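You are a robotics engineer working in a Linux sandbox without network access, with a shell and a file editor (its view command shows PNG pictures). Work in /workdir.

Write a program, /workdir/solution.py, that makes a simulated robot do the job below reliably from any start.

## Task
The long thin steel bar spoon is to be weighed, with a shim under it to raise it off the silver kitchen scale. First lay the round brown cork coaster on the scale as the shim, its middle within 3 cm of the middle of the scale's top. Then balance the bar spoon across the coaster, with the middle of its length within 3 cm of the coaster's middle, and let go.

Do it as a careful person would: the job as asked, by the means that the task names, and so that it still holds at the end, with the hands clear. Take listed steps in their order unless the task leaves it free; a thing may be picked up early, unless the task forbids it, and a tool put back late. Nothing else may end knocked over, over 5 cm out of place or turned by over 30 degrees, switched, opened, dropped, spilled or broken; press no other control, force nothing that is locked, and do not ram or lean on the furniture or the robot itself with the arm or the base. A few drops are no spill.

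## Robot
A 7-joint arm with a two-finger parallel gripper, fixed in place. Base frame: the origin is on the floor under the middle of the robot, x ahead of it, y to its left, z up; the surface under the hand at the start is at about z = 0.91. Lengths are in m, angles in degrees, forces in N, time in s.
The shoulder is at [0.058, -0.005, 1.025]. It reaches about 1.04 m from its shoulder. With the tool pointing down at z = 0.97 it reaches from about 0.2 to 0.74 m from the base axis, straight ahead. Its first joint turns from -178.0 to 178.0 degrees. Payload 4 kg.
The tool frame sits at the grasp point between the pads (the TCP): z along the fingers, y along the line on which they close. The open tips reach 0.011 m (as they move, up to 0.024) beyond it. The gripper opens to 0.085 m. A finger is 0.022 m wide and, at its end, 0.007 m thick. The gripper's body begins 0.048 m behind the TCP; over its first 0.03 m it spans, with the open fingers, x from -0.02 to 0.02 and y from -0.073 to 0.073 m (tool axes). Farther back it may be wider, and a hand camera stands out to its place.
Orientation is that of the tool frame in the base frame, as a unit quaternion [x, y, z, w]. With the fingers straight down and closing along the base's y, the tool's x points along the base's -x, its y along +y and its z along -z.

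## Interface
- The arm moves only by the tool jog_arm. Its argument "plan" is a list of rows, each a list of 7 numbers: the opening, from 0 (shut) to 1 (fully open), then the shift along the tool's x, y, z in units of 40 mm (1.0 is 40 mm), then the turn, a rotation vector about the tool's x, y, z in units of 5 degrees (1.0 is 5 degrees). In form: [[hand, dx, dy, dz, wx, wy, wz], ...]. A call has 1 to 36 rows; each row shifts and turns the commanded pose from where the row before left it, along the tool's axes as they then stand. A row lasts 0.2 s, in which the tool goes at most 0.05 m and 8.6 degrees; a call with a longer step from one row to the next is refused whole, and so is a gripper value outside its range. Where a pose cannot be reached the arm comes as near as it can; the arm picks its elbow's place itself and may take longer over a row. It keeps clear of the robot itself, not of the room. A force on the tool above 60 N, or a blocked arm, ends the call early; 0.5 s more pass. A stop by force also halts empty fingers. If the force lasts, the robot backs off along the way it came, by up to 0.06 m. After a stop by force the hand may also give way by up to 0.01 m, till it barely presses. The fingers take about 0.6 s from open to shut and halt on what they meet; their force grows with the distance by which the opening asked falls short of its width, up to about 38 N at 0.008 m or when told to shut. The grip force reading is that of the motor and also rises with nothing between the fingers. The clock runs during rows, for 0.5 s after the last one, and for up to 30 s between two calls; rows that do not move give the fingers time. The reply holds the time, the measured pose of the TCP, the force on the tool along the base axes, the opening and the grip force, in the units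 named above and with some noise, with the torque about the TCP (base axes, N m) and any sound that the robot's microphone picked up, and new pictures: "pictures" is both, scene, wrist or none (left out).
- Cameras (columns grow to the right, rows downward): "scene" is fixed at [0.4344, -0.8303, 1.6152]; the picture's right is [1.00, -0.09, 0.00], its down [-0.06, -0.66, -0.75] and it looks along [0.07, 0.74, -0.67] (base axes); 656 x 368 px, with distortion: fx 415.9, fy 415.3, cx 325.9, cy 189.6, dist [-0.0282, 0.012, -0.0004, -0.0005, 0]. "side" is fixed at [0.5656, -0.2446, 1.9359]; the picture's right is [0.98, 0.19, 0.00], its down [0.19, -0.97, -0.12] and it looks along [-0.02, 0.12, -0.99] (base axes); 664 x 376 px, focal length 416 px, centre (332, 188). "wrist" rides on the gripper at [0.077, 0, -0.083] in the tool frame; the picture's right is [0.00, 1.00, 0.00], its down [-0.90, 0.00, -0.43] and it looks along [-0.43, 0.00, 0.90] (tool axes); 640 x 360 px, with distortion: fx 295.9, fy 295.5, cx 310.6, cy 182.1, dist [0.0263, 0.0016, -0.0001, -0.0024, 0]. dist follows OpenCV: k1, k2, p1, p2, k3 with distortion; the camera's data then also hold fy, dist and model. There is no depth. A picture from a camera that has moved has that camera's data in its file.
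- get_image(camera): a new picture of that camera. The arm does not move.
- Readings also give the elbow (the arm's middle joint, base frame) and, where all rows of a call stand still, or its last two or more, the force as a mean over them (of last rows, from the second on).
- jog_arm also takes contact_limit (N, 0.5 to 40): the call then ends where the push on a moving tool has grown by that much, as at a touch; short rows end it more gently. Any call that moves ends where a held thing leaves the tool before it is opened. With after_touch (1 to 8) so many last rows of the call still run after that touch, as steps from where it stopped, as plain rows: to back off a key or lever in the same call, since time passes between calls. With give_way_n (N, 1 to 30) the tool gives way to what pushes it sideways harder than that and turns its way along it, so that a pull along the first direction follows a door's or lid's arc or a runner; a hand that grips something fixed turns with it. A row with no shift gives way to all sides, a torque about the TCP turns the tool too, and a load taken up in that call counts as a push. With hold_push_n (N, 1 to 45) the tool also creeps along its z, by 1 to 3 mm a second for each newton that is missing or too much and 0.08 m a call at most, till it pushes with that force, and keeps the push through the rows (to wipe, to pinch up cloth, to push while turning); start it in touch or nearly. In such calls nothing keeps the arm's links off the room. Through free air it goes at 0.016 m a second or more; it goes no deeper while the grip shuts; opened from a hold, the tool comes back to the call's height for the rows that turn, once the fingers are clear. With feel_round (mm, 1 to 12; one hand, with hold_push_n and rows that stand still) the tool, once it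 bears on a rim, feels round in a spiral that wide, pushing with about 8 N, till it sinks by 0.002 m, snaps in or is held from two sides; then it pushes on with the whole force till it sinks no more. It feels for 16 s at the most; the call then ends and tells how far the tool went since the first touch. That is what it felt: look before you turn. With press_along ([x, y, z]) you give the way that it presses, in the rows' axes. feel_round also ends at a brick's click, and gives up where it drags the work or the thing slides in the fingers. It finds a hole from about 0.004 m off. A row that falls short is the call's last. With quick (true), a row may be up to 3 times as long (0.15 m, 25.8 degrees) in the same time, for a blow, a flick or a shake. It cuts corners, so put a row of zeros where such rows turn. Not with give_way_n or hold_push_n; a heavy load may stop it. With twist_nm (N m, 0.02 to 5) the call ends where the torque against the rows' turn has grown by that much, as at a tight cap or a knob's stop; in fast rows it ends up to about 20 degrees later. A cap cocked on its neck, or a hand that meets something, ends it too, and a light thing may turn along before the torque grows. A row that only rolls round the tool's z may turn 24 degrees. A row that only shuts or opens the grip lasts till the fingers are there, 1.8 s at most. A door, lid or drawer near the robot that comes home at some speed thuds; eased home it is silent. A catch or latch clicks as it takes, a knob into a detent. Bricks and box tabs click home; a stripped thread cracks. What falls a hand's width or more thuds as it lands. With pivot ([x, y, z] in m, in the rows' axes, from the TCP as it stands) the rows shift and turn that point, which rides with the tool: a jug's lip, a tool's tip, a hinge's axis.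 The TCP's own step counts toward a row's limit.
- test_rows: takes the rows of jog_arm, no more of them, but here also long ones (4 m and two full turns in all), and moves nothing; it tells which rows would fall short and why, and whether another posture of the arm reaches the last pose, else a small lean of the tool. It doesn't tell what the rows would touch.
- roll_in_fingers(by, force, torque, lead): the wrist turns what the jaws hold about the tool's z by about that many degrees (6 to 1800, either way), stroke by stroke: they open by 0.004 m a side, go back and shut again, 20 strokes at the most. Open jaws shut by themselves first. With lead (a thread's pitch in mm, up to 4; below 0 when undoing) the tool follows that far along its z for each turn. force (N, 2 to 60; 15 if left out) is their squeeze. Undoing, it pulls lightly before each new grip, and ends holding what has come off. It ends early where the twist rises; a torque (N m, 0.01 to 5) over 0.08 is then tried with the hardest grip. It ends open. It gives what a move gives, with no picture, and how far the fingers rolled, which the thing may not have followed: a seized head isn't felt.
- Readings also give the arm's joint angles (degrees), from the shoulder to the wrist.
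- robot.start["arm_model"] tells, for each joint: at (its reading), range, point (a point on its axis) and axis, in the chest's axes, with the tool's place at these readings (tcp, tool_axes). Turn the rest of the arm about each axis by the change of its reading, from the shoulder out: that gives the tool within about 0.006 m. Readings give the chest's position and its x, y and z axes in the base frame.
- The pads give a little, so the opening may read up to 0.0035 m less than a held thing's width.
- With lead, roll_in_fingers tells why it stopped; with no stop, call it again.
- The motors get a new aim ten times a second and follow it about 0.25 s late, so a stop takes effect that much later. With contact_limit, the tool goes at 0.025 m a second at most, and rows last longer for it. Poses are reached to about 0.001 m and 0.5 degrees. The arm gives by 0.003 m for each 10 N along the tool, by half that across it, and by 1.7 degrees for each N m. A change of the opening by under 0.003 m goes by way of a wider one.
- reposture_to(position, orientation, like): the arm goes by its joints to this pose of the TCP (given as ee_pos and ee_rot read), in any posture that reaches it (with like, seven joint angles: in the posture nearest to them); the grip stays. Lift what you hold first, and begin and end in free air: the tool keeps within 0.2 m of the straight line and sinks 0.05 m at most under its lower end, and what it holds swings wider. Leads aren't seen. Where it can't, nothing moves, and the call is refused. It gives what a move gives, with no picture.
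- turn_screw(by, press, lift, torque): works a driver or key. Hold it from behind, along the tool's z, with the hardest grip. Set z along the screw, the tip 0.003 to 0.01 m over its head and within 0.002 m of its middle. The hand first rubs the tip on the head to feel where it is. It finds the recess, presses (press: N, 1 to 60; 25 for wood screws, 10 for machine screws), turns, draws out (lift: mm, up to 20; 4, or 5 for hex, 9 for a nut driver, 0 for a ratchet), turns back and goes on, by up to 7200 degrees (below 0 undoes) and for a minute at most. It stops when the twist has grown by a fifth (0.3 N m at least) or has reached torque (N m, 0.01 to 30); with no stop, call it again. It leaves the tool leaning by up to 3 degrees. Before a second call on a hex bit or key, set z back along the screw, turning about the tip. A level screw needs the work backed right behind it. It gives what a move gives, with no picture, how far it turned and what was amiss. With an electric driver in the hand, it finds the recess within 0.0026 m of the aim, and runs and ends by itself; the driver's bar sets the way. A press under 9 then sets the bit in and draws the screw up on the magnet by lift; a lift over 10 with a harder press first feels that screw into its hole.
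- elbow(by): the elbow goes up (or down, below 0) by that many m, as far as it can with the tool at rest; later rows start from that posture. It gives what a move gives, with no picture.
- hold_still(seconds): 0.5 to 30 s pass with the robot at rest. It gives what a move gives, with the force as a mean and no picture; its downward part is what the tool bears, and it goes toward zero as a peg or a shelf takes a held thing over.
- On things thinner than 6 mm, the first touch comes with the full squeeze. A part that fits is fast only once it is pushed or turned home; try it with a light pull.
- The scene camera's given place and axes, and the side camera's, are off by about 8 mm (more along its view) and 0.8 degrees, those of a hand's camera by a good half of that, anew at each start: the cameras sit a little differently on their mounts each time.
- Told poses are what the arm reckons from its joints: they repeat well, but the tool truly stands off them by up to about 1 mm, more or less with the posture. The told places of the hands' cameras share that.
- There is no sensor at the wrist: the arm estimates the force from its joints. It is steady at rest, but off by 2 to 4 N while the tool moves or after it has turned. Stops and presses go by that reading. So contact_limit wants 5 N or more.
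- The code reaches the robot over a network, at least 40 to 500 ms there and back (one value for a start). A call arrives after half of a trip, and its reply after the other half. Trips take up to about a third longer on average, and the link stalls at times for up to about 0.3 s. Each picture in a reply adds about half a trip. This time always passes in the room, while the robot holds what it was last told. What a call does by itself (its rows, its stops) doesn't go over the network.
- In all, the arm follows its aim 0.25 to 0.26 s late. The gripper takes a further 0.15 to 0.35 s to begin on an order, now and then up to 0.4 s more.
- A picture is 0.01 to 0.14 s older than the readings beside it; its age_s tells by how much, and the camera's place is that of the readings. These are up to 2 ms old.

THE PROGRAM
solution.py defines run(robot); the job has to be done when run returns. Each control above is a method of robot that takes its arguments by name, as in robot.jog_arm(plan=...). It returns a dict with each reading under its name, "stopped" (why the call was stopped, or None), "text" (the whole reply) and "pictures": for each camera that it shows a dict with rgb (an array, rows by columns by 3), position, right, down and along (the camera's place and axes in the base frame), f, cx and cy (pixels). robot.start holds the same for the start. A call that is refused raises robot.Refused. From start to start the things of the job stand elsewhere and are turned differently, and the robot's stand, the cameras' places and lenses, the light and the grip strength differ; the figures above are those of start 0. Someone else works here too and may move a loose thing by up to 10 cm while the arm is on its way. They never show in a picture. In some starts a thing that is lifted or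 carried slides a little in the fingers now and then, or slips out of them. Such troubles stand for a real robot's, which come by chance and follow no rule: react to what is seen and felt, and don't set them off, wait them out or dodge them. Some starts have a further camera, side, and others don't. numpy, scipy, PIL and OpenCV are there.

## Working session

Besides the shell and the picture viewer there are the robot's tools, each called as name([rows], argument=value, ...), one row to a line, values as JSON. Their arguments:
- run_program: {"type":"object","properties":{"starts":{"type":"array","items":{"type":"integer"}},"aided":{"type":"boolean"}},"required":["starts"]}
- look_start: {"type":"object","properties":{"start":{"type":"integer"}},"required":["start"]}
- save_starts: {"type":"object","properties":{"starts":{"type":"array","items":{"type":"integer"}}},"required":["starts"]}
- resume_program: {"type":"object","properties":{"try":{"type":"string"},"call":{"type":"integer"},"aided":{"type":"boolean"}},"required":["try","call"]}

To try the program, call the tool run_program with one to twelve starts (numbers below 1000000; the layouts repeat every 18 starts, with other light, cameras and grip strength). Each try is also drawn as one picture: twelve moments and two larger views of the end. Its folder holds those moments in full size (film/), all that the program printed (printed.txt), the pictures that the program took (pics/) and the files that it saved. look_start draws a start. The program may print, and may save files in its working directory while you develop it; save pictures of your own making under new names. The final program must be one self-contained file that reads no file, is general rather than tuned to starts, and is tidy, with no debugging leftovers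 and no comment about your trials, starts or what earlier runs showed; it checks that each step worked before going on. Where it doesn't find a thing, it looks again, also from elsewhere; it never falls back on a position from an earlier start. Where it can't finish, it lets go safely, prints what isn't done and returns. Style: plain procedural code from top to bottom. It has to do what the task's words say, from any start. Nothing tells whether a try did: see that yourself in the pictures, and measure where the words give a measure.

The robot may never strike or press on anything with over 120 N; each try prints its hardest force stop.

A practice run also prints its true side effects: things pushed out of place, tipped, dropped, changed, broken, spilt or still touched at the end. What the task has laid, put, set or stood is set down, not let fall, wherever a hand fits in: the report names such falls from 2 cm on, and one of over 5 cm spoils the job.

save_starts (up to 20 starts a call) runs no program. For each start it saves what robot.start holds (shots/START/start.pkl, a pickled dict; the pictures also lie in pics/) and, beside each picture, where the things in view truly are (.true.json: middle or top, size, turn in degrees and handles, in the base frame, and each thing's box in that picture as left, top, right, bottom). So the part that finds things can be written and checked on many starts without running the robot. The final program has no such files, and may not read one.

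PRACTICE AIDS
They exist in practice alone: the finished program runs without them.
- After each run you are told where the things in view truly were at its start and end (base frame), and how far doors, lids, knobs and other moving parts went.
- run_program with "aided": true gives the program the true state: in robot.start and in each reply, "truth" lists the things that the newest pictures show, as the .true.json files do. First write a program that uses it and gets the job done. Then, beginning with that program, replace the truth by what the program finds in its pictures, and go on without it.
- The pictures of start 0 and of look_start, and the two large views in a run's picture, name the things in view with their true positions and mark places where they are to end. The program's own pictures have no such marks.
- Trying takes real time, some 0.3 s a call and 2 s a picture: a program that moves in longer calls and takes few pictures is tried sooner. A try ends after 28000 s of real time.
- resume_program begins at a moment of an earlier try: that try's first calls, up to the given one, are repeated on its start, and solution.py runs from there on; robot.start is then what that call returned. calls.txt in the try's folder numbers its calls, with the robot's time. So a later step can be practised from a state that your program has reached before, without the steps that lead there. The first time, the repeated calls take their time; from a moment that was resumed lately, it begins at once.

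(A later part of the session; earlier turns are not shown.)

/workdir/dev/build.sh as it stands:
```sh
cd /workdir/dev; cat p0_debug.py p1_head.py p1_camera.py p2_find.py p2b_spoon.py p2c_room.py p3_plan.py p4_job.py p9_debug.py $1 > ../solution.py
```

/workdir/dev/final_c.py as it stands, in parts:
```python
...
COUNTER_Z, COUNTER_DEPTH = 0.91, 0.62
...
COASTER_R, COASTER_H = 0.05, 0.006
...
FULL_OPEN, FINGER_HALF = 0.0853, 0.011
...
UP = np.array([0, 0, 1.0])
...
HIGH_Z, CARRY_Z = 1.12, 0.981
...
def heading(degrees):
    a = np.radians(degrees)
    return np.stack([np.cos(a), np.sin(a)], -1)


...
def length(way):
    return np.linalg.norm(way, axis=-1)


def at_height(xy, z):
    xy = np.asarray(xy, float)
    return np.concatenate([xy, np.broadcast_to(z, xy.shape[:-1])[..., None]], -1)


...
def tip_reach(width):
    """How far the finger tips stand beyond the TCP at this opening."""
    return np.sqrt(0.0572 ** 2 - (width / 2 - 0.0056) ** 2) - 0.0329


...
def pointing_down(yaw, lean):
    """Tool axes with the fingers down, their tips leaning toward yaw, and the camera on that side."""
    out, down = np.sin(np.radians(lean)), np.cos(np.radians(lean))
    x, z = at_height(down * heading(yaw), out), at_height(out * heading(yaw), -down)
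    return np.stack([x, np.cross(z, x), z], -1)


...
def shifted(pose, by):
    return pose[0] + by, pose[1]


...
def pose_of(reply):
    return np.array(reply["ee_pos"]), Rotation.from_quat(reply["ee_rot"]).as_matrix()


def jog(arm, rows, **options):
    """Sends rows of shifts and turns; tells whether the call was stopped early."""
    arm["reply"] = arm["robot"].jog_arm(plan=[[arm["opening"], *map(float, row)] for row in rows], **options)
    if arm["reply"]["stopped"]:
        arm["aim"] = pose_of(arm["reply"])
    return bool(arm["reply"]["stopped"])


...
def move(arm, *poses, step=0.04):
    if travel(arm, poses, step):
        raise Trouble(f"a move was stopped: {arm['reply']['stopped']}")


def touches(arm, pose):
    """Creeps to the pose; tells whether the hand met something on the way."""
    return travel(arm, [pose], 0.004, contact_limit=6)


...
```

```bash
cd /workdir/dev; cat t_mc.py x_drag.py p0_debug.py p9_debug.py; cat mc0.txt mc1.txt | head -60; ls -t ../runs | head -8
```

```text
import sys,time
exec(open(sys.argv[1]).read())
import pickle,data
np.set_printoptions(precision=3,suppress=True)
DEBUG=[]
rooms=pickle.load(open('rooms.pkl','rb'))
def moved(room,rng):
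    while True:
        c=room['coaster']+rng.uniform(0.04,0.1)*heading(rng.uniform(0,360))
        rim=np.min([d for d,_ in footprints(room,c[None],())])-COASTER_R
        if rim>0.0 and 0.05<c[0]-room['edge'][0]<0.565: return c
def play(room):
    worst=[9,9]; path=[]
    for k in range(5):
        c=room['coaster']
        if c[0]-edge_x(room['edge'],c[1])<EDGE_SEAT+0.006 and plan_pinch(room,c)[0]<0.6: break
        g=plan_pull(room); cost,lean=pull_costs(room,c[None],g[None]); back=bearing(c-g)
        cs=c+np.linspace(-0.015/length(g-c),1,30)[:,None]*(g-c)
        gap=clearance(room,cradle_pose(cs,COUNTER_Z,back,lean[0],FULL_OPEN),hand_balls(FULL_OPEN)).min()
        rim=np.min([d for d,_ in footprints(room,cs[3:],())])-0.05
        worst=np.minimum(worst,[gap,rim]); path.append((g,round(back),int(lean[0]),round(gap*1000),round(rim*1000))); room['coaster']=g
    return worst,path
if __name__=='__main__':
  part=int(sys.argv[2]); res=[]
  for n,room in list(rooms.items())[part::2]:
    rng=np.random.default_rng(n); bad=0
    for i in range(int(sys.argv[3])):
        r=dict(room); r['coaster']=c=moved(room,rng); w,path=play(r); res.append((n,c,w))
        if w.min()<0: bad+=1; print('  ',n,c,(w*1000).round(),path,flush=True)
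    print(n,room['coaster'],'bad',bad,flush=True)
  pickle.dump(res,open(f'mc{part}.pkl','wb'))
def T(arm):
    jog(arm, [np.zeros(6)], pictures="both")
    return {t['name'].split()[-1]: np.array(t['centre']) for t in arm['reply']['truth']}
def run(robot):
    arm = {"robot": robot, "reply": robot.start, "aim": pose_of(robot.start), "opening": 0.0, "mount": np.zeros(6)}
    c = T(arm)['coaster'][:2]
    for lean, press, way, yaw, off in ((35, 0.001, 150, -25, 0.0), (35, 0.002, 150, -25, 0.0), (25, 0.001, 180, -10, 0.02), (10, 0.001, 180, 0, 0), (0, 0.0, 180, 0, 0), (0, 0.001, 90, 0, 0), (20, 0.001, -120, 0, 0)):
        axes = pointing_down(yaw, lean)
        spot = c + off * heading(way)
        low = at_height(spot, COUNTER_Z + COASTER_H) - axes @ [-FINGER_HALF * (lean > 0), 0, tip_reach(0)], axes
        if arm["aim"][0][2] > 1.1: move(arm, (at_height(low[0][:2] - [0.14, -0.05], HIGH_Z), axes))
        move(arm, shifted(low, 0.03 * UP), shifted(low, 0.012 * UP), step=0.02)
        hit = touches(arm, shifted(low, -0.006 * UP))
        print('touch', hit, (arm["aim"][0] - low[0]) * 1000, arm['reply']['ft_force'])
        move(arm, shifted(arm["aim"], -press * UP))
        f0 = arm['reply']['ft_force']
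        move(arm, shifted(arm["aim"], at_height(0.05 * heading(way), 0)), step=0.008)
        f1 = arm['reply']['ft_force']
        move(arm, shifted(arm["aim"], 0.03 * UP), step=0.015)
        c2 = T(arm)['coaster'][:2]
        print(lean, press, way, 'moved', (c2 - c) * 1000, 'wanted', 50 * heading(way), f0, f1); c = c2
import pickle, numpy as np
np.set_printoptions(precision=4, suppress=True, linewidth=200)
DEBUG, SHOTS, ARM = [], [], []
def fmt(v):
    if isinstance(v, (tuple, list)): return '(' + ' '.join(fmt(x) for x in v) + ')'
    return f'{v:.4g}' if isinstance(v, (float, np.floating)) else str(v)
def LOG(*a): print(*map(fmt, a), file=open('log.txt', 'a'))
def REPORT(arm, found):
    T = {t['name'].split()[-1]: t for t in arm['reply'].get('truth', [])}
    for name, place in found.items():
        D = sorted([d for d in DEBUG if d[0] == name], key=lambda d: -d[1])
        t = T.get(name)
        err = None if place is None or t is None else ((place[:2] - t['centre'][:2]) * 1000).round(1)
        LOG(f"[{len(SHOTS)-1}] t={arm['reply']['time_s']}", name, place, 'err', err, D[0][1:] if D else '', *([t['centre'], t['tilt']] if t and place is None else []))
    DEBUG.clear()
def SAVE(arm): ARM.append(arm)
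_run = run
def run(robot):
    try: _run(robot)
    finally: pickle.dump(dict(shots=SHOTS, mount=ARM[0]['mount']), open('shots.pkl', 'wb'))
0 [ 0.481 -0.051] bad 0
   2 [ 0.669 -0.039] [-5. 13.] [(array([0.65, 0.02]), -72, 0, -5, 13), (array([ 0.395, -0.06 ]), 17, 32, 11, 13)]
   2 [ 0.567 -0.138] [ 5. -2.] [(array([ 0.55, -0.06]), -78, 32, 5, -2), (array([ 0.395, -0.06 ]), 0, 0, 44, 83)]
2 [ 0.626 -0.099] bad 2
4 [ 0.499 -0.136] bad 0
6 [ 0.404 -0.098] bad 0
8 [ 0.553 -0.134] bad 0
   10 [ 0.623 -0.101] [-2. 10.] [(array([ 0.57, -0.08]), -22, 32, -2, 10), (array([ 0.395, -0.1  ]), 7, 32, 12, 18)]
   10 [ 0.642 -0.051] [-15.   6.] [(array([ 0.61, -0.1 ]), 57, 0, -15, 6), (array([0.395, 0.   ]), -25, 32, 2, 7)]
   10 [ 0.636 -0.044] [-6.  6.] [(array([ 0.61, -0.1 ]), 65, 0, -6, 6), (array([0.395, 0.   ]), -25, 32, 2, 7)]
   10 [0.612 0.012] [-4.  9.] [(array([ 0.395, -0.15 ]), 37, 18, -4, 9)]
   10 [0.553 0.012] [-4.  7.] [(array([ 0.395, -0.15 ]), 46, 18, -4, 7)]
10 [ 0.579 -0.033] bad 5
12 [ 0.382 -0.032] bad 0
   14 [ 0.731 -0.166] [-11.  13.] [(array([ 0.345, -0.16 ]), -1, 18, -11, 13)]
14 [ 0.763 -0.122] bad 1
   16 [ 0.555 -0.09 ] [-0.  3.] [(array([0.345, 0.02 ]), -28, 18, 0, 3)]
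16 [ 0.479 -0.037] bad 1
1 [ 0.506 -0.03 ] bad 0
3 [ 0.657 -0.016] bad 0
   5 [ 0.704 -0.189] [-1.  1.] [(array([ 0.62, -0.1 ]), -46, 32, -1, 1), (array([ 0.445, -0.1  ]), 0, 0, 39, 72)]
   5 [ 0.741 -0.119] [-11.   6.] [(array([ 0.7 , -0.18]), 56, 18, -11, 6), (array([ 0.445, -0.04 ]), -29, 32, 2, 8)]
   5 [ 0.731 -0.129] [-17.  15.] [(array([ 0.76, -0.08]), -120, 0, -17, 15), (array([ 0.445, -0.04 ]), -7, 32, 7, 26)]
   5 [ 0.633 -0.176] [-3.  1.] [(array([ 0.445, -0.17 ]), -2, 18, -3, 1)]
5 [ 0.649 -0.13 ] bad 4
   7 [ 0.681 -0.293] [-6.  8.] [(array([ 0.63, -0.18]), -66, 32, -6, 17), (array([ 0.395, -0.16 ]), -5, 32, 4, 8)]
   7 [ 0.632 -0.161] [-1.  3.] [(array([ 0.395, -0.17 ]), 2, 18, -1, 3)]
   7 [ 0.577 -0.25 ] [-3. -2.] [(array([ 0.55, -0.16]), -73, 18, -3, -2), (array([ 0.395, -0.16 ]), 0, 0, 11, 9)]
   7 [ 0.678 -0.28 ] [-3.  8.] [(array([ 0.63, -0.18]), -64, 32, -3, 20), (array([ 0.395, -0.16 ]), -5, 32, 4, 8)]
   7 [ 0.681 -0.245] [-20.   3.] [(array([ 0.67, -0.16]), -82, 18, -20, 3), (array([ 0.63, -0.18]), 27, 32, 5, 8), (array([ 0.395, -0.16 ]), -5, 32, 4, 8)]
7 [ 0.619 -0.246] bad 5
   9 [0.922 0.026] [-62.   4.] [(array([0.81, 0.04]), -7, 32, -62, 4), (array([0.51, 0.04]), 0, 32, 7, 14), (array([ 0.395, -0.05 ]), 38, 0, 36, 42)]
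   9 [0.93  0.023] [-70.   3.] [(array([0.81, 0.04]), -8, 32, -70, 3), (array([0.51, 0.04]), 0, 32, 7, 14), (array([ 0.395, -0.05 ]), 38, 0, 36, 42)]
   9 [0.913 0.096] [-57.  10.] [(array([0.83, 0.08]), 11, 32, -57, 10), (array([0.57, 0.06]), 4, 32, 22, 31), (array([ 0.395, -0.05 ]), 32, 0, 21, 25)]
   9 [0.87  0.033] [-10.   2.] [(array([0.75, 0.04]), -3, 32, -10, 2), (array([0.395, 0.04 ]), 0, 18, 13, 14)]
   9 [0.929 0.02 ] [-69.  -0.] [(array([0.79, 0.04]), -8, 32, -69, 0), (array([0.53, 0.04]), 0, 32, 8, 14), (array([ 0.395, -0.05 ]), 34, 0, 25, 29)]
   9 [0.801 0.03 ] [-4.  3.] [(array([0.75, 0.06]), -31, 32, -4, 3), (array([0.395, 0.03 ]), 5, 18, 19, 19)]
   9 [0.898 0.088] [-41.  19.] [(array([0.83, 0.08]), 6, 32, -41, 19), (array([0.57, 0.06]), 4, 32, 22, 31), (array([ 0.395, -0.05 ]), 32, 0, 21, 25)]
   9 [0.896 0.057] [-38.  25.] [(array([0.83, 0.06]), -3, 32, -38, 27), (array([0.57, 0.06]), 0, 32, 26, 31), (array([ 0.395, -0.05 ]), 32, 0, 21, 25)]
   9 [0.805 0.024] [-4. -3.] [(array([0.75, 0.08]), -45, 32, -4, -3), (array([0.395, 0.03 ]), 8, 18, 22, 29)]
   9 [0.787 0.026] [-4. -0.] [(array([0.75, 0.06]), -43, 32, -4, 0), (array([0.395, 0.03 ]), 5, 18, 19, 19)]
   9 [0.924 0.106] [-69.  -0.] [(array([0.85, 0.1 ]), 4, 32, -69, 0), (array([0.57, 0.06]), 8, 32, 3, 12), (array([ 0.395, -0.05 ]), 32, 0, 21, 25)]
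   9 [0.867 0.105] [-14.   1.] [(array([0.75, 0.08]), 12, 32, -14, 1), (array([0.395, 0.03 ]), 8, 18, 22, 29)]
   9 [0.786 0.026] [-1.  7.] [(array([0.55, 0.06]), -8, 32, -1, 7), (array([ 0.395, -0.05 ]), 35, 0, 24, 34)]
   9 [0.933 0.076] [-74.  12.] [(array([0.83, 0.06]), 9, 32, -74, 12), (array([0.57, 0.06]), 0, 32, 26, 31), (array([ 0.395, -0.05 ]), 32, 0, 21, 25)]
   9 [0.909 0.089] [-52.  16.] [(array([0.85, 0.08]), 9, 32, -52, 16), (array([0.57, 0.06]), 4, 32, 6, 31), (array([ 0.395, -0.05 ]), 32, 0, 21, 25)]
   9 [0.889 0.041] [-29.   9.] [(array([0.85, 0.04]), 2, 32, -29, 9), (array([0.57, 0.06]), -4, 32, 7, 9), (array([ 0.395, -0.05 ]), 32, 0, 21, 25)]
9 [0.85  0.068] bad 16
11 [ 0.484 -0.058] bad 0
13 [ 0.557 -0.042] bad 0
   15 [0.483 0.16 ] [11. -1.] [(array([0.46, 0.14]), 41, 0, 11, -1), (array([ 0.445, -0.04 ]), 85, 0, 19, 27)]
15 [0.497 0.094] bad 1
   17 [ 0.773 -0.115] [-5. 11.] [(array([ 0.72, -0.16]), 41, 32, -5, 11), (array([ 0.445, -0.11 ]), -10, 18, 28, 34)]
   17 [ 0.794 -0.223] [-22.  -5.] [(array([ 0.74, -0.2 ]), -23, 32, -22, -5), (array([ 0.445, -0.09 ]), -20, 32, 23, 29)]
   17 [ 0.815 -0.179] [-5. 18.] [(array([ 0.64, -0.02]), -42, 32, -5, 18), (array([ 0.445, -0.04 ]), 6, 0, 38, 52)]
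   17 [ 0.794 -0.202] [-5. 13.] [(array([ 0.76, -0.2 ]), -3, 32, -5, 13), (array([ 0.445, -0.1  ]), -18, 32, 16, 30)]
17 [ 0.754 -0.176] bad 4
037_start153
036_start153
036_start154
036_start145
036_start151
036_start149
036_start152
036_start147
```

```bash
cd /workdir/dev; cat p1_camera.py p2_find.py p2c_room.py
```

```text
# ---------------------------------------------------------------- the hand camera

def camera_of(shot, mount):
    """Place and axes (right, down, along) of a shot's camera, with the mount's error taken out."""
    axes = shot["axes"]
    return shot["position"] + axes @ mount[:3], axes @ cv2.Rodrigues(mount[3:])[0]


def project(shot, points):
    d = (points - shot["eye"]) @ shot["look"]
    depth = np.maximum(d[..., 2], 1e-3)
    x, y = np.clip(d[..., 0] / depth, -2, 2), np.clip(d[..., 1] / depth, -2, 2)
    k1, k2, p1, p2, k3 = shot["dist"]
    r2 = x * x + y * y
    gain = np.maximum(1 + r2 * (k1 + r2 * (k2 + r2 * k3)), 0.7)
    u = x * gain + 2 * p1 * x * y + p2 * (r2 + 2 * x * x)
    v = y * gain + p1 * (r2 + 2 * y * y) + 2 * p2 * x * y
    return (shot["f"] * u + shot["cx"]).astype(np.float32), (shot["fy"] * v + shot["cy"]).astype(np.float32)


def make_shot(reply, mount):
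    """The wrist picture of a reply, with a mask of the pixels that the fingers leave free."""
    pic = reply["pictures"]["wrist"]
    shot = {"rgb": np.asarray(pic["rgb"], np.float32), "position": np.array(pic["position"], float),
            "axes": Rotation.from_matrix(np.column_stack([pic["right"], pic["down"], pic["along"]])).as_matrix(),
            "f": pic["f"], "fy": pic.get("fy", pic["f"]), "cx": pic["cx"], "cy": pic["cy"],
            "dist": np.array(pic.get("dist", np.zeros(5)), float)}
    shot["eye"], shot["look"] = camera_of(shot, mount)
    tcp, axes = np.array(reply["ee_pos"]), Rotation.from_quat(reply["ee_rot"]).as_matrix()
    gap, tip = reply["width"] / 2, tip_reach(reply["width"])
    hidden = np.zeros(shot["rgb"].shape[:2], np.uint8)
    for side in (-1, 1):
        pad = [(x, side * y, z) for x in (-0.011, 0.011) for y in (gap, gap + 0.008) for z in (tip, tip - 0.04)]
        link = [(x, side * y, z) for x in (-0.018, 0.018)
                for y, z in ((gap, tip - 0.036), (gap + 0.03, tip - 0.04), (0.07, tip - 0.075), (0.0, -0.06))]
        for part in (pad, link):
            corners = np.column_stack(project(shot, tcp + np.array(part) @ axes.T))
            cv2.fillConvexPoly(hidden, cv2.convexHull(corners.astype(np.int32)), 1)
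    margin = 21 if mount.any() else 45
    shot["free"] = (cv2.dilate(hidden, np.ones((margin, margin), np.uint8)) == 0).astype(np.float32)
    return shot


def tip_reach(width):
    """How far the finger tips stand beyond the TCP at this opening."""
    return np.sqrt(0.0572 ** 2 - (width / 2 - 0.0056) ** 2) - 0.0329


def sample(shot, points):
    """The picture's values at a 2-d array of points in the room, and which of them it shows."""
    u, v = project(shot, points)
    values = cv2.remap(shot["rgb"], u, v, cv2.INTER_LINEAR, borderMode=cv2.BORDER_REPLICATE)
    return values, cv2.remap(shot["free"], u, v, cv2.INTER_LINEAR) > 0.99


def grid(low, high, step):
    return np.stack(np.meshgrid(np.arange(low[0], high[0], step), np.arange(low[1], high[1], step), indexing="ij"), -1)


def blur(image, sigma):
    return cv2.GaussianBlur(image.astype(np.float32), (0, 0), sigma)


def speckle(rgb):
    """The fine grain of a picture, free of shading."""
    grey = np.log(rgb.mean(-1) + 25)
    return blur(grey, 0.7) - blur(grey, 3)


def peak_offset(three):
    return 0.5 * (three[0] - three[2]) / min(three[0] - 2 * three[1] + three[2], -1e-9)


def patch_shift(first, second, i, j, half):
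    """By how many cells the patch about a cell lies shifted in the second map; None without one clear match."""
    patch, window = (image[i - k:i + k + 1, j - k:j + k + 1] for image, k in ((first, half), (second, 2 * half)))
    fit = cv2.matchTemplate(window, patch, cv2.TM_CCOEFF_NORMED)
    u, v = np.unravel_index(fit.argmax(), fit.shape)
    if fit[u, v] < 0.55 or not (0 < u < 2 * half and 0 < v < 2 * half) or (fit > 0.7 * fit[u, v]).sum() > 14:
        return None
    return np.array([u + peak_offset(fit[u - 1:u + 2, v]), v + peak_offset(fit[u, v - 1:v + 2])]) - half


def matched_rays(shots):
    """For each two shots, the rays in their cameras' axes that meet the same spots of the counter's grain."""
    step, half = 0.0015, 14
    cells = grid(*WORK_AREA, step)
    views = [sample(shot, at_height(cells, COUNTER_Z)) for shot in shots]
    grains = [speckle(rgb) for rgb, _ in views]
    inner = [cv2.erode(seen.astype(np.uint8), np.ones((2 * half + 9,) * 2, np.uint8)) for _, seen in views]
    spots = list(product(*(range(2 * half, size - 2 * half, 20) for size in cells.shape[:2])))
    pairs = []
    for b, a in combinations(range(len(shots)), 2):
        here, there = [], []
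        for i, j in spots:
            shift = patch_shift(grains[a], grains[b], i, j, half) if inner[a][i, j] and inner[b][i, j] else None
            if shift is not None:
                here.append(cells[i, j])
                there.append(cells[i, j] + shift * step)
        if here:
            pairs.append([(shots[k], (at_height(xy, COUNTER_Z) - shots[k]["eye"]) @ shots[k]["look"])
                          for k, xy in ((a, here), (b, there))])
    return pairs


def fit_mount(shots):
    """The camera's offset on the hand: the one that makes the counter's grain agree between views."""
    pairs = matched_rays(shots)

    def on_counter(shot, rays, mount):
        eye, look = camera_of(shot, mount)
        rays = rays @ look.T
        return eye[:2] + rays[:, :2] * (COUNTER_Z - eye[2]) / rays[:, 2:]

    def misfit(mount):
        gaps = [(on_counter(*a, mount) - on_counter(*b, mount)).ravel() / 0.0007 for a, b in pairs]
        return np.concatenate(gaps + [mount / np.repeat([0.005, 0.008], 3)])

    mount = least_squares(misfit, np.full(6, 1e-5), loss="soft_l1", x_scale=0.005).x
    return least_squares(misfit, mount, loss="cauchy", x_scale=0.005).x


# ---------------------------------------------------------------- finding the coaster and the scale

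def top_views(shots, cells, z):
    """The shots as seen from straight above on a level plane; those that miss the area are left out."""
    views = [sample(shot, at_height(cells, z)) for shot in shots]
    return [(rgb, seen) for rgb, seen in views if seen.any()] or views[:1]


def shrink(mask, radius):
    return cv2.erode(mask.astype(np.uint8), disc(radius), borderValue=1) > 0


def disc(radius):
    size = 2 * int(round(radius)) + 1
    return cv2.getStructuringElement(cv2.MORPH_ELLIPSE, (size, size))


def blend(values, weights):
    """Mean over the views that show each place."""
    return sum(v * w for v, w in zip(values, weights)) / np.maximum(sum(np.float32(w) for w in weights), 1e-6)


def around(xy, reach):
    return np.asarray(xy) - reach, np.asarray(xy) + reach


def best_cells(score, count, apart):
    """The highest peaks of a map."""
    score, peaks = score.copy(), []
    for _ in range(count):
        i, j = np.unravel_index(score.argmax(), score.shape)
        peaks.append((i, j))
        score[max(i - apart, 0):i + apart + 1, max(j - apart, 0):j + apart + 1] = -np.inf
    return peaks


def outline_steps(shots, points, normals, z, reach, step=0.0005):
    """How strongly the colour changes across an outline, for each of its points and each offset."""
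    offsets = np.arange(-reach, reach + step / 2, step)
    places = at_height(points[:, None] + normals[:, None] * offsets[:, None], z)
    changes, seens = [], []
    for shot in shots:
        rgb, seen = sample(shot, places)
        slope = ndimage.gaussian_filter1d(np.log(rgb + 25), 0.0009 / step, axis=1, order=1) * 0.001 / step
        changes.append(np.linalg.norm(ndimage.uniform_filter1d(slope, 3, axis=0), axis=-1))
        seens.append(ndimage.minimum_filter(seen, (3, 9)))
    return offsets, blend(changes, seens), np.any(seens, 0)


def snap_outline(shots, outline, place, z, reaches):
    """Moves an outline (x, y, turn) onto the edges in the pictures.

    Returns the place, the share of the outline that is in view and the share of that which lies on an edge."""
    place = np.array(place, float)
    for reach in reaches:
        turn = Rotation.from_euler("z", place[2], degrees=True).as_matrix()[:2, :2]
        arms, normals = outline[0] @ turn.T, outline[1] @ turn.T
        offsets, change, seen = outline_steps(shots, place[:2] + arms, normals, z, reach)
        usable = seen.all(1)
        found = usable & (change.max(1) > 0.03)
        if found.sum() < 8:
            return place, usable.mean(), 0.0
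        gaps = offsets[change.argmax(1)]
        lever = np.column_stack([normals, arms[:, 0] * normals[:, 1] - arms[:, 1] * normals[:, 0]])
        move = least_squares(lambda m: np.append((lever @ m - gaps)[found], [0.1, 0.1, 0.01] * m), np.zeros(3),
                             loss="cauchy", f_scale=reach / 5).x
        place += [move[0], move[1], np.degrees(move[2])]
    return place, usable.mean(), (found & (np.abs(lever @ move - gaps) < 0.0018)).sum() / usable.sum()


def coaster_outline():
    normals = heading(np.arange(0, 360, 3))
    return COASTER_R * normals, normals


def scale_outline():
    """Points along the four straight sides of the scale's top, side by side, and their normals."""
    points, normals = [], []
    for k in range(4):
        out, along = heading(90 * k), heading(90 * k + 90)
        span = np.linspace(-1, 1, 40) * (SCALE_HALF[1 - k % 2] - SCALE_CORNER)
        points.append(out * SCALE_HALF[k % 2] + span[:, None] * along)
        normals.append(np.tile(out, (40, 1)))
    return np.vstack(points), np.vstack(normals)


def scale_distance(scale, xy):
    """Signed distance from the rim of the scale's top."""
    local = (xy - scale[:2]) @ np.column_stack([heading(scale[2]), heading(scale[2] + 90)])
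    over = np.abs(local) - (SCALE_HALF - SCALE_CORNER)
    return np.linalg.norm(np.maximum(over, 0), axis=-1) + np.minimum(over.max(-1), 0) - SCALE_CORNER


def colour_gain(shots):
    """Factors for red, green and blue that take out exposure and colour cast, judged by the counter's stone."""
    views = top_views(shots, grid((0.43, -0.3), (0.85, 0.05), 0.004), COUNTER_Z)
    return STONE_RGB / np.maximum(np.median(np.vstack([blur(rgb, 1.5)[seen] for rgb, seen in views]), 0), 1)


def corkiness(rgb, gain):
    """Near 1 where the picture is finely mottled in every direction and orange-brown, or pale yellow if overexposed."""
    raw = blur(rgb, 1.5) + 1
    red, green, blue = np.moveaxis(raw * gain, -1, 0)
    pale = np.clip((raw[..., 0] - 235) / 15, 0, 1) * np.clip((raw[..., 2] - 80) / 40, 0, 1)
    hue, vivid = (green - blue) / np.maximum(red - blue, 1), (red - blue) / red
    colour = np.clip((vivid - 0.2 + 0.15 * pale) / 0.15, 0, 1) * np.clip((0.85 + 0.5 * pale - hue) / 0.12, 0, 1)
    colour *= (hue > 0.2) * np.clip((np.maximum(red, green) - blue - 22) / 28, 0, 1)
    grey = blur(np.log(rgb[..., 1:].mean(-1) + 25), 0.7)
    mottle = np.min([cv2.medianBlur(blur(np.abs(grey - cv2.blur(grey, way)), 1), 5) for way in ((1, 5), (5, 1))], 0)
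    burnt_out = np.clip((raw[..., 1] - 235) / 12, 0, 1) * np.clip((raw[..., 0] - raw[..., 2] - 6) / 14, 0, 1)
    return np.maximum(colour * np.clip(mottle * (1 + pale) / 0.008 - 0.3, 0.1, 1), burnt_out)


def find_coaster(shots, room, area=WORK_AREA, least_in_view=0.45):
    """The middle of the coaster, on the counter, leaning on the scale or on top of it; None if it doesn't show."""
    cells = grid(*area, 0.002)
    radius = length(grid((-0.064, -0.064), (0.065, 0.065), 0.002))
    on_counter = cells[..., 0] > edge_x(room["edge"], cells[..., 1]) - 0.005
    best = (0, None)
    for share in (0, 0.5, 1):
        z = COUNTER_Z + share * (SCALE_Z - COUNTER_Z) + COASTER_H
        views = top_views(shots, cells, z)
        seen = np.any([s for _, s in views], 0)
        cork = blend([corkiness(rgb, room["gain"]) for rgb, _ in views], [s for _, s in views])
        inner = mean_under(cork, seen, radius < COASTER_R - 0.003, min(0.15 + least_in_view, 0.5))
        outer = mean_under(cork, seen, (radius > COASTER_R + 0.003) & (radius < 0.064), 0.45)
        for cell in best_cells((inner - outer) * on_counter, 4, 20):
            place, in_view, on_edge = snap_outline(shots, coaster_outline(), [*cells[cell], 0], z,
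                                                   (0.012, 0.006, 0.004))
            quality = on_edge * (inner[cell] - outer[cell] / 2)
            rim = scale_distance(room["scale"], place[:2])
            due_share = np.interp(rim, [0, 0.005, COASTER_R - 0.005, COASTER_R], [1, 0.5, 0.5, 0])
            rank = quality - 0.4 * abs(share - due_share)
            if in_view > least_in_view and quality > 0.55 + max(0.4 - in_view, 0) / 2 and rank > best[0]:
                best = (rank, place[:2])
            DEBUG.append(('coaster', round(rank, 2), place[:2].round(4), round(z, 3), round(inner[cell], 2), round(outer[cell], 2), round(in_view, 2), round(on_edge, 2)))
    return best[1]


def mean_under(image, seen, kernel, least):
    """Mean of a map under a kernel laid on each cell; less than that share in view counts against it."""
    total, count = (cv2.filter2D(np.float32(m), -1, np.float32(kernel), borderType=cv2.BORDER_CONSTANT)
                    for m in (image * seen, seen))
    return total / np.maximum(count, least * kernel.sum())


def find_scale(shots, area=WORK_AREA):
    """The middle of the scale's top and the direction of its short axis, or None."""
    cells = grid(*area, 0.0015)
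    views = top_views(shots, cells, SCALE_Z)
    seens = [shrink(s, 3) for _, s in views]
    smooth = blend([np.clip(2 - blur(np.abs(speckle(rgb)), 1.5) / 0.013, 0, 1) for rgb, _ in views], seens)
    smooth, seen, cells = blur(smooth, 1)[::2, ::2], np.any(seens, 0)[::2, ::2], cells[::2, ::2]
    patch = grid((-0.15, -0.15), (0.151, 0.151), 0.003)
    turns, scores = np.arange(0, 180, 4), []
    for turn in turns:
        distance = scale_distance(np.array([0, 0, turn]), patch)
        inside = mean_under(smooth, seen, (distance < -0.01) & (distance > -0.026), 0.6)
        rim = mean_under(1 - smooth, seen, np.abs(distance) < 0.005, 0.6)
        scores.append(inside * rim * rim)
    best = (0, None)
    score, turn = np.max(scores, 0), turns[np.argmax(scores, 0)]
    for cell in best_cells(score, 4, 12):
        place, in_view, on_edge = snap_outline(shots, scale_outline(), [*cells[cell], turn[cell]], SCALE_Z,
                                               (0.009, 0.005, 0.004))
        if score[cell] > 0.45 and in_view > 0.8 and on_edge > 0.75 and score[cell] * on_edge > best[0]:
            best = (score[cell] * on_edge, place)
        DEBUG.append(('scale', round(score[cell] * on_edge, 2), place.round(4), round(score[cell], 2), round(in_view, 2), round(on_edge, 2)))
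    return best[1]


# ---------------------------------------------------------------- finding the counter's edge and what is in the way

def find_edge(shots):
    """The counter's front edge as x = a + b y: where the grain that all views agree on begins; or None."""
    step = 0.0015
    cells = grid((0.22, -0.3), (0.62, 0.2), step)
    views = top_views(shots, cells, COUNTER_Z)
    grains, seens = [speckle(rgb) for rgb, _ in views], [shrink(seen, 3) for _, seen in views]
    agree, paired = np.zeros(cells.shape[:2]), np.zeros(cells.shape[:2])
    for a in range(len(views)):
        for b in range(a):
            both = seens[a] & seens[b]
            agree += both * blur(grains[a] * grains[b], 2) / (blur(grains[a] ** 2 + grains[b] ** 2, 2) / 2 + 0.001)
            paired += both
    profile = ndimage.uniform_filter1d(agree.sum(1) / (paired.sum(1) + 20), 15)
    rough = cells[8 + np.argmax(profile[16:] - profile[:-16]), 0, 0]
    span = np.linspace(-0.25, 0.25, 120)
    outline = np.column_stack([0 * span, span]), np.tile([1.0, 0.0], (len(span), 1))
    place, in_view, on_edge = snap_outline(shots, outline, [rough + 0.003, -0.05, 0], COUNTER_Z, (0.012, 0.005))
    slope = -np.radians(place[2])
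    DEBUG.append(('edge', round(in_view, 2), round(on_edge, 2)))
    return np.array([place[0] - slope * place[1], slope]) if in_view > 0.3 and on_edge > 0.5 else None


def edge_x(edge, y):
    return edge[0] + edge[1] * y


def map_fittings(shots, edge, coaster, scale):
    """A map of the distance from whatever is lighter than the dark stone, such as the sink's rim."""
    cells = grid(*WORK_AREA, MAP_STEP)
    views = top_views(shots, cells, COUNTER_Z)
    darkest = np.min([np.where(seen, blur(rgb.mean(-1), 1), 0) + 999 * ~seen for rgb, seen in views], 0)
    inside = cells[..., 0] - edge_x(edge, cells[..., 1])
    stone = np.median(darkest[(inside > 0) & (inside < 0.5) & (np.abs(cells[..., 1] + 0.1) < 0.2)])
    light = (darkest > 2.8 * stone) & (inside > 0.07)
    light &= (length(cells - coaster) > COASTER_R + 0.01) & (scale_distance(scale, cells) > 0.01)
    labels, _ = ndimage.label(light)
    large = light & (np.bincount(labels.ravel())[labels] * MAP_STEP ** 2 > 0.003)
    return (ndimage.distance_transform_edt(~large) - ndimage.distance_transform_edt(large)) * MAP_STEP


def upright_edges(shot, places):
    """How clearly an upright line as tall as the glass shows at each place, and whether the place is in view."""
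    foot, above = shot["eye"][:2], shot["eye"][2] - COUNTER_Z
    turns, spans = np.arange(-180, 180, 0.25), np.arange(np.log(0.04), np.log(2), 0.01)
    rgb, seen = sample(shot, at_height(foot + np.exp(spans)[:, None, None] * heading(turns), COUNTER_Z))
    grey = np.log(rgb.mean(-1) + 25)
    slopes = [np.abs(ndimage.gaussian_filter(grey, (5, 1.3), order=order)) for order in ((0, 1), (1, 0))]
    edges = np.clip(cv2.dilate(slopes[0] - 2 * slopes[1], np.ones((1, 3), np.uint8)) / 0.05, 0, 1) * seen
    rows = int(np.log(above / (above - GLASS_H)) / 0.01)
    total, count = (cv2.blur(np.float32(image), (1, rows), anchor=(0, 0)) for image in (edges, seen))
    column = np.float32((bearing(places - foot) + 180) / 0.25)
    row = np.float32((np.log(length(places - foot) + 1e-6) - spans[0]) / 0.01)
    total, count = (cv2.remap(image, column, row, cv2.INTER_LINEAR) for image in (total, count))
    return total / np.maximum(count, 0.3), count > 0.3


def find_glass(shots, edge):
    """Where the clear tall glass stands, found by its two walls; None if there is none."""
    cells = grid((edge[0] + 0.04, -0.55), (edge[0] + COUNTER_DEPTH - 0.04, 0.3), 0.003)
    scores, seens = [], []
    for shot in shots:
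        across = heading(bearing(cells - shot["eye"][:2]) + 90)
        offsets = (-GLASS_R + 0.004, GLASS_R - 0.004, -GLASS_R - 0.01, GLASS_R + 0.01)
        places = np.vstack([cells + offset * across for offset in offsets])
        edges, seen = (np.split(image, 4) for image in upright_edges(shot, places))
        scores.append(np.sqrt(edges[0] * edges[1]) - (edges[2] + edges[3]) / 4)
        seens.append(seen[0] & seen[1])
    score = blur(sum(s * w for s, w in zip(scores, seens)) / (np.sum(seens, 0) + 1.5), 1)
    cell = np.unravel_index(score.argmax(), score.shape)
    return cells[cell] if score[cell] > 0.2 else None


def find_fruit(shots, edge):
    """Where the yellow pineapple stands; None if there is none."""
    cells = grid((edge[0] + 0.04, -0.6), (edge[0] + COUNTER_DEPTH, 0.35), 0.005)
    score = 0
    for height in (0.03, 0.06, 0.09, 0.12):
        views = top_views(shots, cells, COUNTER_Z + height)
        yellows = []
        for rgb, seen in views:
            red, green, blue = np.moveaxis(blur(rgb, 1) + 1, -1, 0)
            yellows.append(seen * (green > 1.9 * blue) * (green > 0.7 * red) * (green > 60))
        score += blur(np.sum(yellows, 0) / (np.sum([seen for _, seen in views], 0) + 0.7), 5) / 4
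    cell = np.unravel_index(score.argmax(), score.shape)
    return cells[cell] if score[cell] > 0.4 else None
```

look_start(start=9)

```text
time_s: 0.0
ee_pos: [0.436, -0.1472, 1.1137]
ee_rot: [0.0, 1.0, 0.0, 0.0]
ft_force: [0.0, 0.0, 0.0]
ft_torque: [0.0, 0.0, 0.0]
width: 0.0851
gripper_force: 0.1
joint angles: [2.5, 12.8, 31.6, 80.9, -6.7, 88.1, -151.4]
elbow: [0.1571, -0.0019, 1.4341]
chest position: [0.0001, -0.0, 1.0246]
chest axes: [[1.0, -0.0002, 0.0], [0.0002, 1.0, 0.0], [0.0, 0.0, 1.0]]
pictures: runs/038_start9/pics/000_scene.png, runs/038_start9/pics/000_wrist.png, runs/038_start9/pics/000_side.png
```

View /workdir/runs/038_start9/pics/000_scene.png

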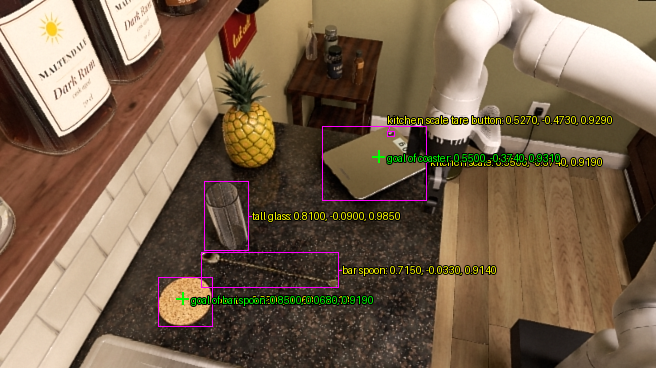

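View /workdir/runs/038_start9/pics/000_side.png

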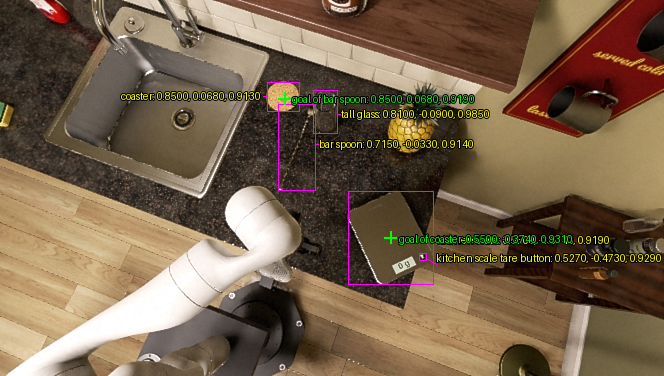

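```bash
cd /workdir/dev; cat > x_drag2.py <<'EOF'
def T(arm):
    jog(arm, [np.zeros(6)], pictures="both")
    return {t['name'].split()[-1]: np.array(t['centre']) for t in arm['reply']['truth']}
def run(robot):
    arm = {"robot": robot, "reply": robot.start, "aim": pose_of(robot.start), "opening": 0.0, "mount": np.zeros(6)}
    c = T(arm)['coaster'][:2]
    for lean, press, way, yaw, dist, step in ((45, 0.0, 150, -25, 0.04, 0.008), (45, 0.002, 150, -25, 0.04, 0.008), (35, 0.0, 180, -10, 0.04, 0.003), (35, 0.0, 180, -10, 0.06, 0.016), (25, 0.0, 180, 0, 0.06, 0.008), (15, 0.0, 180, 0, 0.06, 0.008), (15, -0.001, 180, 0, 0.06, 0.008), (0, 0.0, 180, 0, 0.06, 0.008), (15, 0.0, 0, 0, 0.06, 0.008), (15, 0.0, -90, 0, 0.03, 0.008)):
        axes = pointing_down(yaw, lean)
        low = at_height(c, COUNTER_Z + COASTER_H) - axes @ [-FINGER_HALF * (lean > 0), 0, tip_reach(0)], axes
        if arm["aim"][0][2] > 1.1: move(arm, (at_height(low[0][:2] - [0.14, -0.05], HIGH_Z), axes))
        move(arm, shifted(low, 0.03 * UP), shifted(low, 0.012 * UP), step=0.02)
        hit = touches(arm, shifted(low, -0.02 * UP))
        print('touch', hit, (arm["aim"][0] - low[0]) * 1000, arm['reply']['ft_force'])
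        move(arm, shifted(arm["aim"], -press * UP))
        jog(arm, np.zeros((2, 6)))
        f0 = arm['reply']['ft_force']; z0 = arm['reply']['ee_pos'][2] - low[0][2]
        move(arm, shifted(arm["aim"], at_height(dist * heading(way), 0)), step=step)
        f1 = arm['reply']['ft_force']; z1 = arm['reply']['ee_pos'][2] - low[0][2]
        move(arm, shifted(arm["aim"], 0.03 * UP), step=0.015)
        c2 = T(arm)['coaster'][:2]
        print(lean, press, way, step, 'moved', (c2 - c) * 1000, 'wanted', 1000 * dist * heading(way), 'ratio', round(length(c2 - c) / dist, 2), f0, f1, round(z0 * 1000, 1), round(z1 * 1000, 1), c2); c = c2
EOF
sh build.sh x_drag2.py
```

```text
(no output)
```

resume_program(try="036_start153", call=32, aided=true)

```text
start 153: the program crashed; ended at 149 s after 39 calls; force stops 0; side effects: none; picture: runs/039_start153/film.png
truly, at the start (base frame, m): coaster middle [0.85, 0.068, 0.913], turned -180.0 degrees; kitchen scale middle [0.55, -0.374, 0.919], turned -46.0 degrees; bar spoon middle [0.715, -0.033, 0.914], turned 0.0 degrees; tall glass middle [0.81, -0.09, 0.985], turned -90.0 degrees
truly, at the end (base frame, m): coaster middle [0.851, 0.022, 0.913], turned -178.0 degrees; kitchen scale middle [0.55, -0.374, 0.919], turned -46.0 degrees; bar spoon middle [0.713, -0.035, 0.914], turned -1.0 degrees; tall glass middle [0.81, -0.09, 0.985], turned -90.0 degrees; pineapple middle [0.85, -0.33, 1.045], turned -90.0 degrees; tap lever middle [0.928, 0.37, 0.982], turned to 0.0 degrees (shut 0.0, open 40.0); top back bar drawer middle [0.625, -0.192, 0.787], slid to 0.0 (shut 0.0, open 0.475)
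truly, parts that move: top back bar drawer slides from 0 (shut) to 475 (open) mm: 0 at the start, 0 to 0 on the way, 0 at the end; tap spout turns from 0 (shut) to 60 (open) degrees: 0 at the start, 0 to 0 on the way, 0 at the end; tap lever turns from 0 (shut) to 40 (open) degrees: 0 at the start, 0 to 0 on the way, 0 at the end; second back bar drawer slides from 0 (shut) to 475 (open) mm: 0 at the start, 0 to 0 on the way, 0 at the end
touch True [ 1.1473  0.8076 -0.8666] [0.3, 0.2, -1.7]
45 0.0 150 0.008 moved [-11.   6.] wanted [-34.641  20.   ] ratio 0.31 [0.5, 0.0, -1.7] [0.2, -1.0, 1.9] -0.9 -0.8 [0.9   0.008]
touch True [-0.2527  0.1076 -0.7666] [0.7, -1.9, -1.1]
45 0.002 150 0.008 moved [-20.  11.] wanted [-34.641  20.   ] ratio 0.57 [-1.3, 0.4, 1.6] [0.9, 0.5, 1.9] -0.8 -0.7 [0.88  0.019]
touch True [ 0.4972  0.2718 -0.8896] [-0.1, -0.8, 1.3]
35 0.0 180 0.003 moved [-7.  1.] wanted [-40.   0.] ratio 0.18 [1.1, -1.5, -0.9] [2.1, 0.4, 0.0] -0.9 -0.5 [0.873 0.02 ]
touch True [-0.1028 -0.6282 -0.8896] [-2.2, -0.1, -0.6]
35 0.0 180 0.016 moved [-7.  0.] wanted [-60.   0.] ratio 0.12 [-1.4, -1.2, -1.1] [-1.3, -0.3, -1.1] -0.8 -0.5 [0.866 0.02 ]
touch True [ 0.2841  0.     -0.723 ] [-0.9, -1.3, 2.7]
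25 0.0 180 0.008 moved [-15.   2.] wanted [-60.   0.] ratio 0.25 [0.6, -0.2, 1.1] [-0.9, -2.0, 2.8] -0.8 -0.7 [0.851 0.022]
Traceback (most recent call last):
  File "solution.py", line 1295, in run
    move(arm, shifted(low, 0.03 * UP), shifted(low, 0.012 * UP), step=0.02)
    ~~~~^^^^^^^^^^^^^^^^^^^^^^^^^^^^^^^^^^^^^^^^^^^^^^^^^^^^^^^^^^^^^^^^^^^
  File "solution.py", line 925, in move
    if travel(arm, poses, step):
       ~~~~~~^^^^^^^^^^^^^^^^^^
  File "solution.py", line 920, in travel
    raise Trouble("a pose was out of reach")
<run_path>.Trouble: a pose was out of reach
```

```bash
cd /workdir/dev; python - <<'EOF'
s=open('x_drag2.py').read()
a=s.index('((45, 0.0, 150'); b=s.index('):\n        axes')
s=s[:a]+"((45, 0.004, 150, -25, 0.04, 0.008), (45, 0.006, 150, -25, 0.04, 0.008), (35, 0.004, 180, -10, 0.04, 0.003), (35, 0.004, 180, -10, 0.06, 0.016), (25, 0.004, 170, 0, 0.06, 0.008), (25, 0.006, 180, 0, 0.06, 0.008), (15, 0.004, 180, 0, 0.06, 0.008), (15, 0.004, 0, 0, 0.04, 0.008), (15, 0.004, 90, 0, 0.03, 0.008), (15, 0.002, 180, 0, 0.06, 0.008), (0, 0.004, 180, 0, 0.06, 0.008)"+s[b-1+1:].replace('):\n        axes','):\n        axes',1)
s=s.replace("0.06, 0.008)):","0.06, 0.008)):").replace("0.06, 0.008)\n","0.06, 0.008)):\n")
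open('x_drag2.py','w').write(s)
EOF
grep -n "for lean" -A1 x_drag2.py; python -c "import ast;ast.parse(open('/workdir/dev/x_drag2.py').read())" && sh build.sh x_drag2.py
```

```text
7:    for lean, press, way, yaw, dist, step in ((45, 0.004, 150, -25, 0.04, 0.008), (45, 0.006, 150, -25, 0.04, 0.008), (35, 0.004, 180, -10, 0.04, 0.003), (35, 0.004, 180, -10, 0.06, 0.016), (25, 0.004, 170, 0, 0.06, 0.008), (25, 0.006, 180, 0, 0.06, 0.008), (15, 0.004, 180, 0, 0.06, 0.008), (15, 0.004, 0, 0, 0.04, 0.008), (15, 0.004, 90, 0, 0.03, 0.008), (15, 0.002, 180, 0, 0.06, 0.008), (0, 0.004, 180, 0, 0.06, 0.008)):
8-        axes = pointing_down(yaw, lean)
```

resume_program(try="036_start153", call=32, aided=true)

```text
start 153: the program ran to its end; ended at 224 s after 99 calls; force stops 0; side effects: none; picture: runs/040_start153/film.png
truly, at the start (base frame, m): coaster middle [0.85, 0.068, 0.913], turned -180.0 degrees; kitchen scale middle [0.55, -0.374, 0.919], turned -46.0 degrees; bar spoon middle [0.715, -0.033, 0.914], turned 0.0 degrees; tall glass middle [0.81, -0.09, 0.985], turned -90.0 degrees
truly, at the end (base frame, m): coaster middle [0.669, 0.055, 0.913], turned -179.0 degrees; kitchen scale middle [0.55, -0.374, 0.919], turned -46.0 degrees; bar spoon middle [0.715, -0.033, 0.914], turned 0.0 degrees; tall glass middle [0.81, -0.09, 0.985], turned -90.0 degrees; top back bar drawer middle [0.625, -0.192, 0.787], slid to 0.0 (shut 0.0, open 0.475); second back bar drawer middle [0.625, -0.192, 0.642], slid to 0.0 (shut 0.0, open 0.475); tap lever middle [0.928, 0.37, 0.982], turned to 0.0 degrees (shut 0.0, open 40.0); pineapple middle [0.85, -0.33, 1.045], turned -90.0 degrees
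truly, parts that move: top back bar drawer slides from 0 (shut) to 475 (open) mm: 0 at the start, 0 to 0 on the way, 0 at the end; tap spout turns from 0 (shut) to 60 (open) degrees: 0 at the start, 0 to 0 on the way, 0 at the end; tap lever turns from 0 (shut) to 40 (open) degrees: 0 at the start, 0 to 0 on the way, 0 at the end; second back bar drawer slides from 0 (shut) to 475 (open) mm: 0 at the start, 0 to 0 on the way, 0 at the end
touch True [ 0.8473  0.7076 -0.8666] [0.3, 0.2, -1.7]
45 0.004 150 0.008 moved [-19.  12.] wanted [-34.641  20.   ] ratio 0.56 [-1.0, 0.0, 2.8] [1.4, -1.8, 3.5] -0.8 -0.8 [0.892 0.014]
touch True [-0.4527 -0.4924 -0.6666] [-1.8, 2.3, 2.1]
45 0.006 150 0.008 moved [-23.  15.] wanted [-34.641  20.   ] ratio 0.69 [-2.6, 1.2, 7.2] [-2.0, -1.7, 8.2] -0.8 -0.6 [0.869 0.029]
touch True [ 0.4972 -0.0282 -0.6896] [1.5, 0.0, 1.6]
35 0.004 180 0.003 moved [-35.   0.] wanted [-40.   0.] ratio 0.88 [1.2, -1.0, 4.7] [1.6, 0.9, 5.1] -0.7 -0.7 [0.834 0.029]
touch True [ 0.5972 -0.0282 -0.7896] [-1.4, 2.3, 2.0]
35 0.004 180 0.016 moved [-26.   1.] wanted [-60.   0.] ratio 0.43 [0.7, -0.1, 3.7] [3.7, 1.5, 2.6] -0.8 -0.7 [0.808 0.03 ]
touch True [-0.1159  0.3    -0.723 ] [0.0, 0.1, 2.4]
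25 0.004 170 0.008 moved [-32.   8.] wanted [-59.0885  10.4189] ratio 0.55 [-0.3, 0.9, 5.7] [1.6, -1.5, 5.8] -0.8 -0.8 [0.776 0.038]
touch True [-0.5159  0.     -0.723 ] [0.7, -0.9, 1.3]
25 0.006 180 0.008 moved [-37.   0.] wanted [-60.   0.] ratio 0.62 [-1.3, -0.1, 6.0] [3.2, 1.1, 2.7] -0.8 -0.9 [0.739 0.038]
touch True [ 0.093  -0.3    -0.9536] [-2.9, 0.7, 0.6]
15 0.004 180 0.008 moved [-33.   1.] wanted [-60.   0.] ratio 0.55 [-4.6, 0.7, 5.5] [-0.6, -0.9, 3.6] -1.0 -0.8 [0.706 0.039]
touch True [-0.007  -0.2    -0.5536] [0.0, -2.0, -2.4]
15 0.004 0 0.008 moved [22.  0.] wanted [40.  0.] ratio 0.55 [-2.0, -1.9, 2.5] [-4.7, -0.9, 5.0] -0.7 -0.6 [0.728 0.039]
touch True [-0.207   0.5    -0.7536] [-2.7, 1.2, -1.2]
15 0.004 90 0.008 moved [ 1. 15.] wanted [ 0. 30.] ratio 0.5 [-3.3, 1.6, 3.1] [-2.0, -0.3, 6.1] -0.8 -0.6 [0.729 0.054]
touch True [-0.107  -0.4    -0.5536] [-1.8, 1.5, -0.7]
15 0.002 180 0.008 moved [-30.   0.] wanted [-60.   0.] ratio 0.5 [-0.7, 1.8, 0.9] [-0.2, 0.5, 3.1] -0.6 -0.7 [0.699 0.054]
touch True [ 0.2     0.3    -0.7252] [0.6, 2.8, -1.6]
0 0.004 180 0.008 moved [-30.   1.] wanted [-60.   0.] ratio 0.5 [-1.2, 3.2, 4.0] [1.7, -0.4, 3.8] -0.7 -0.6 [0.669 0.055]
```

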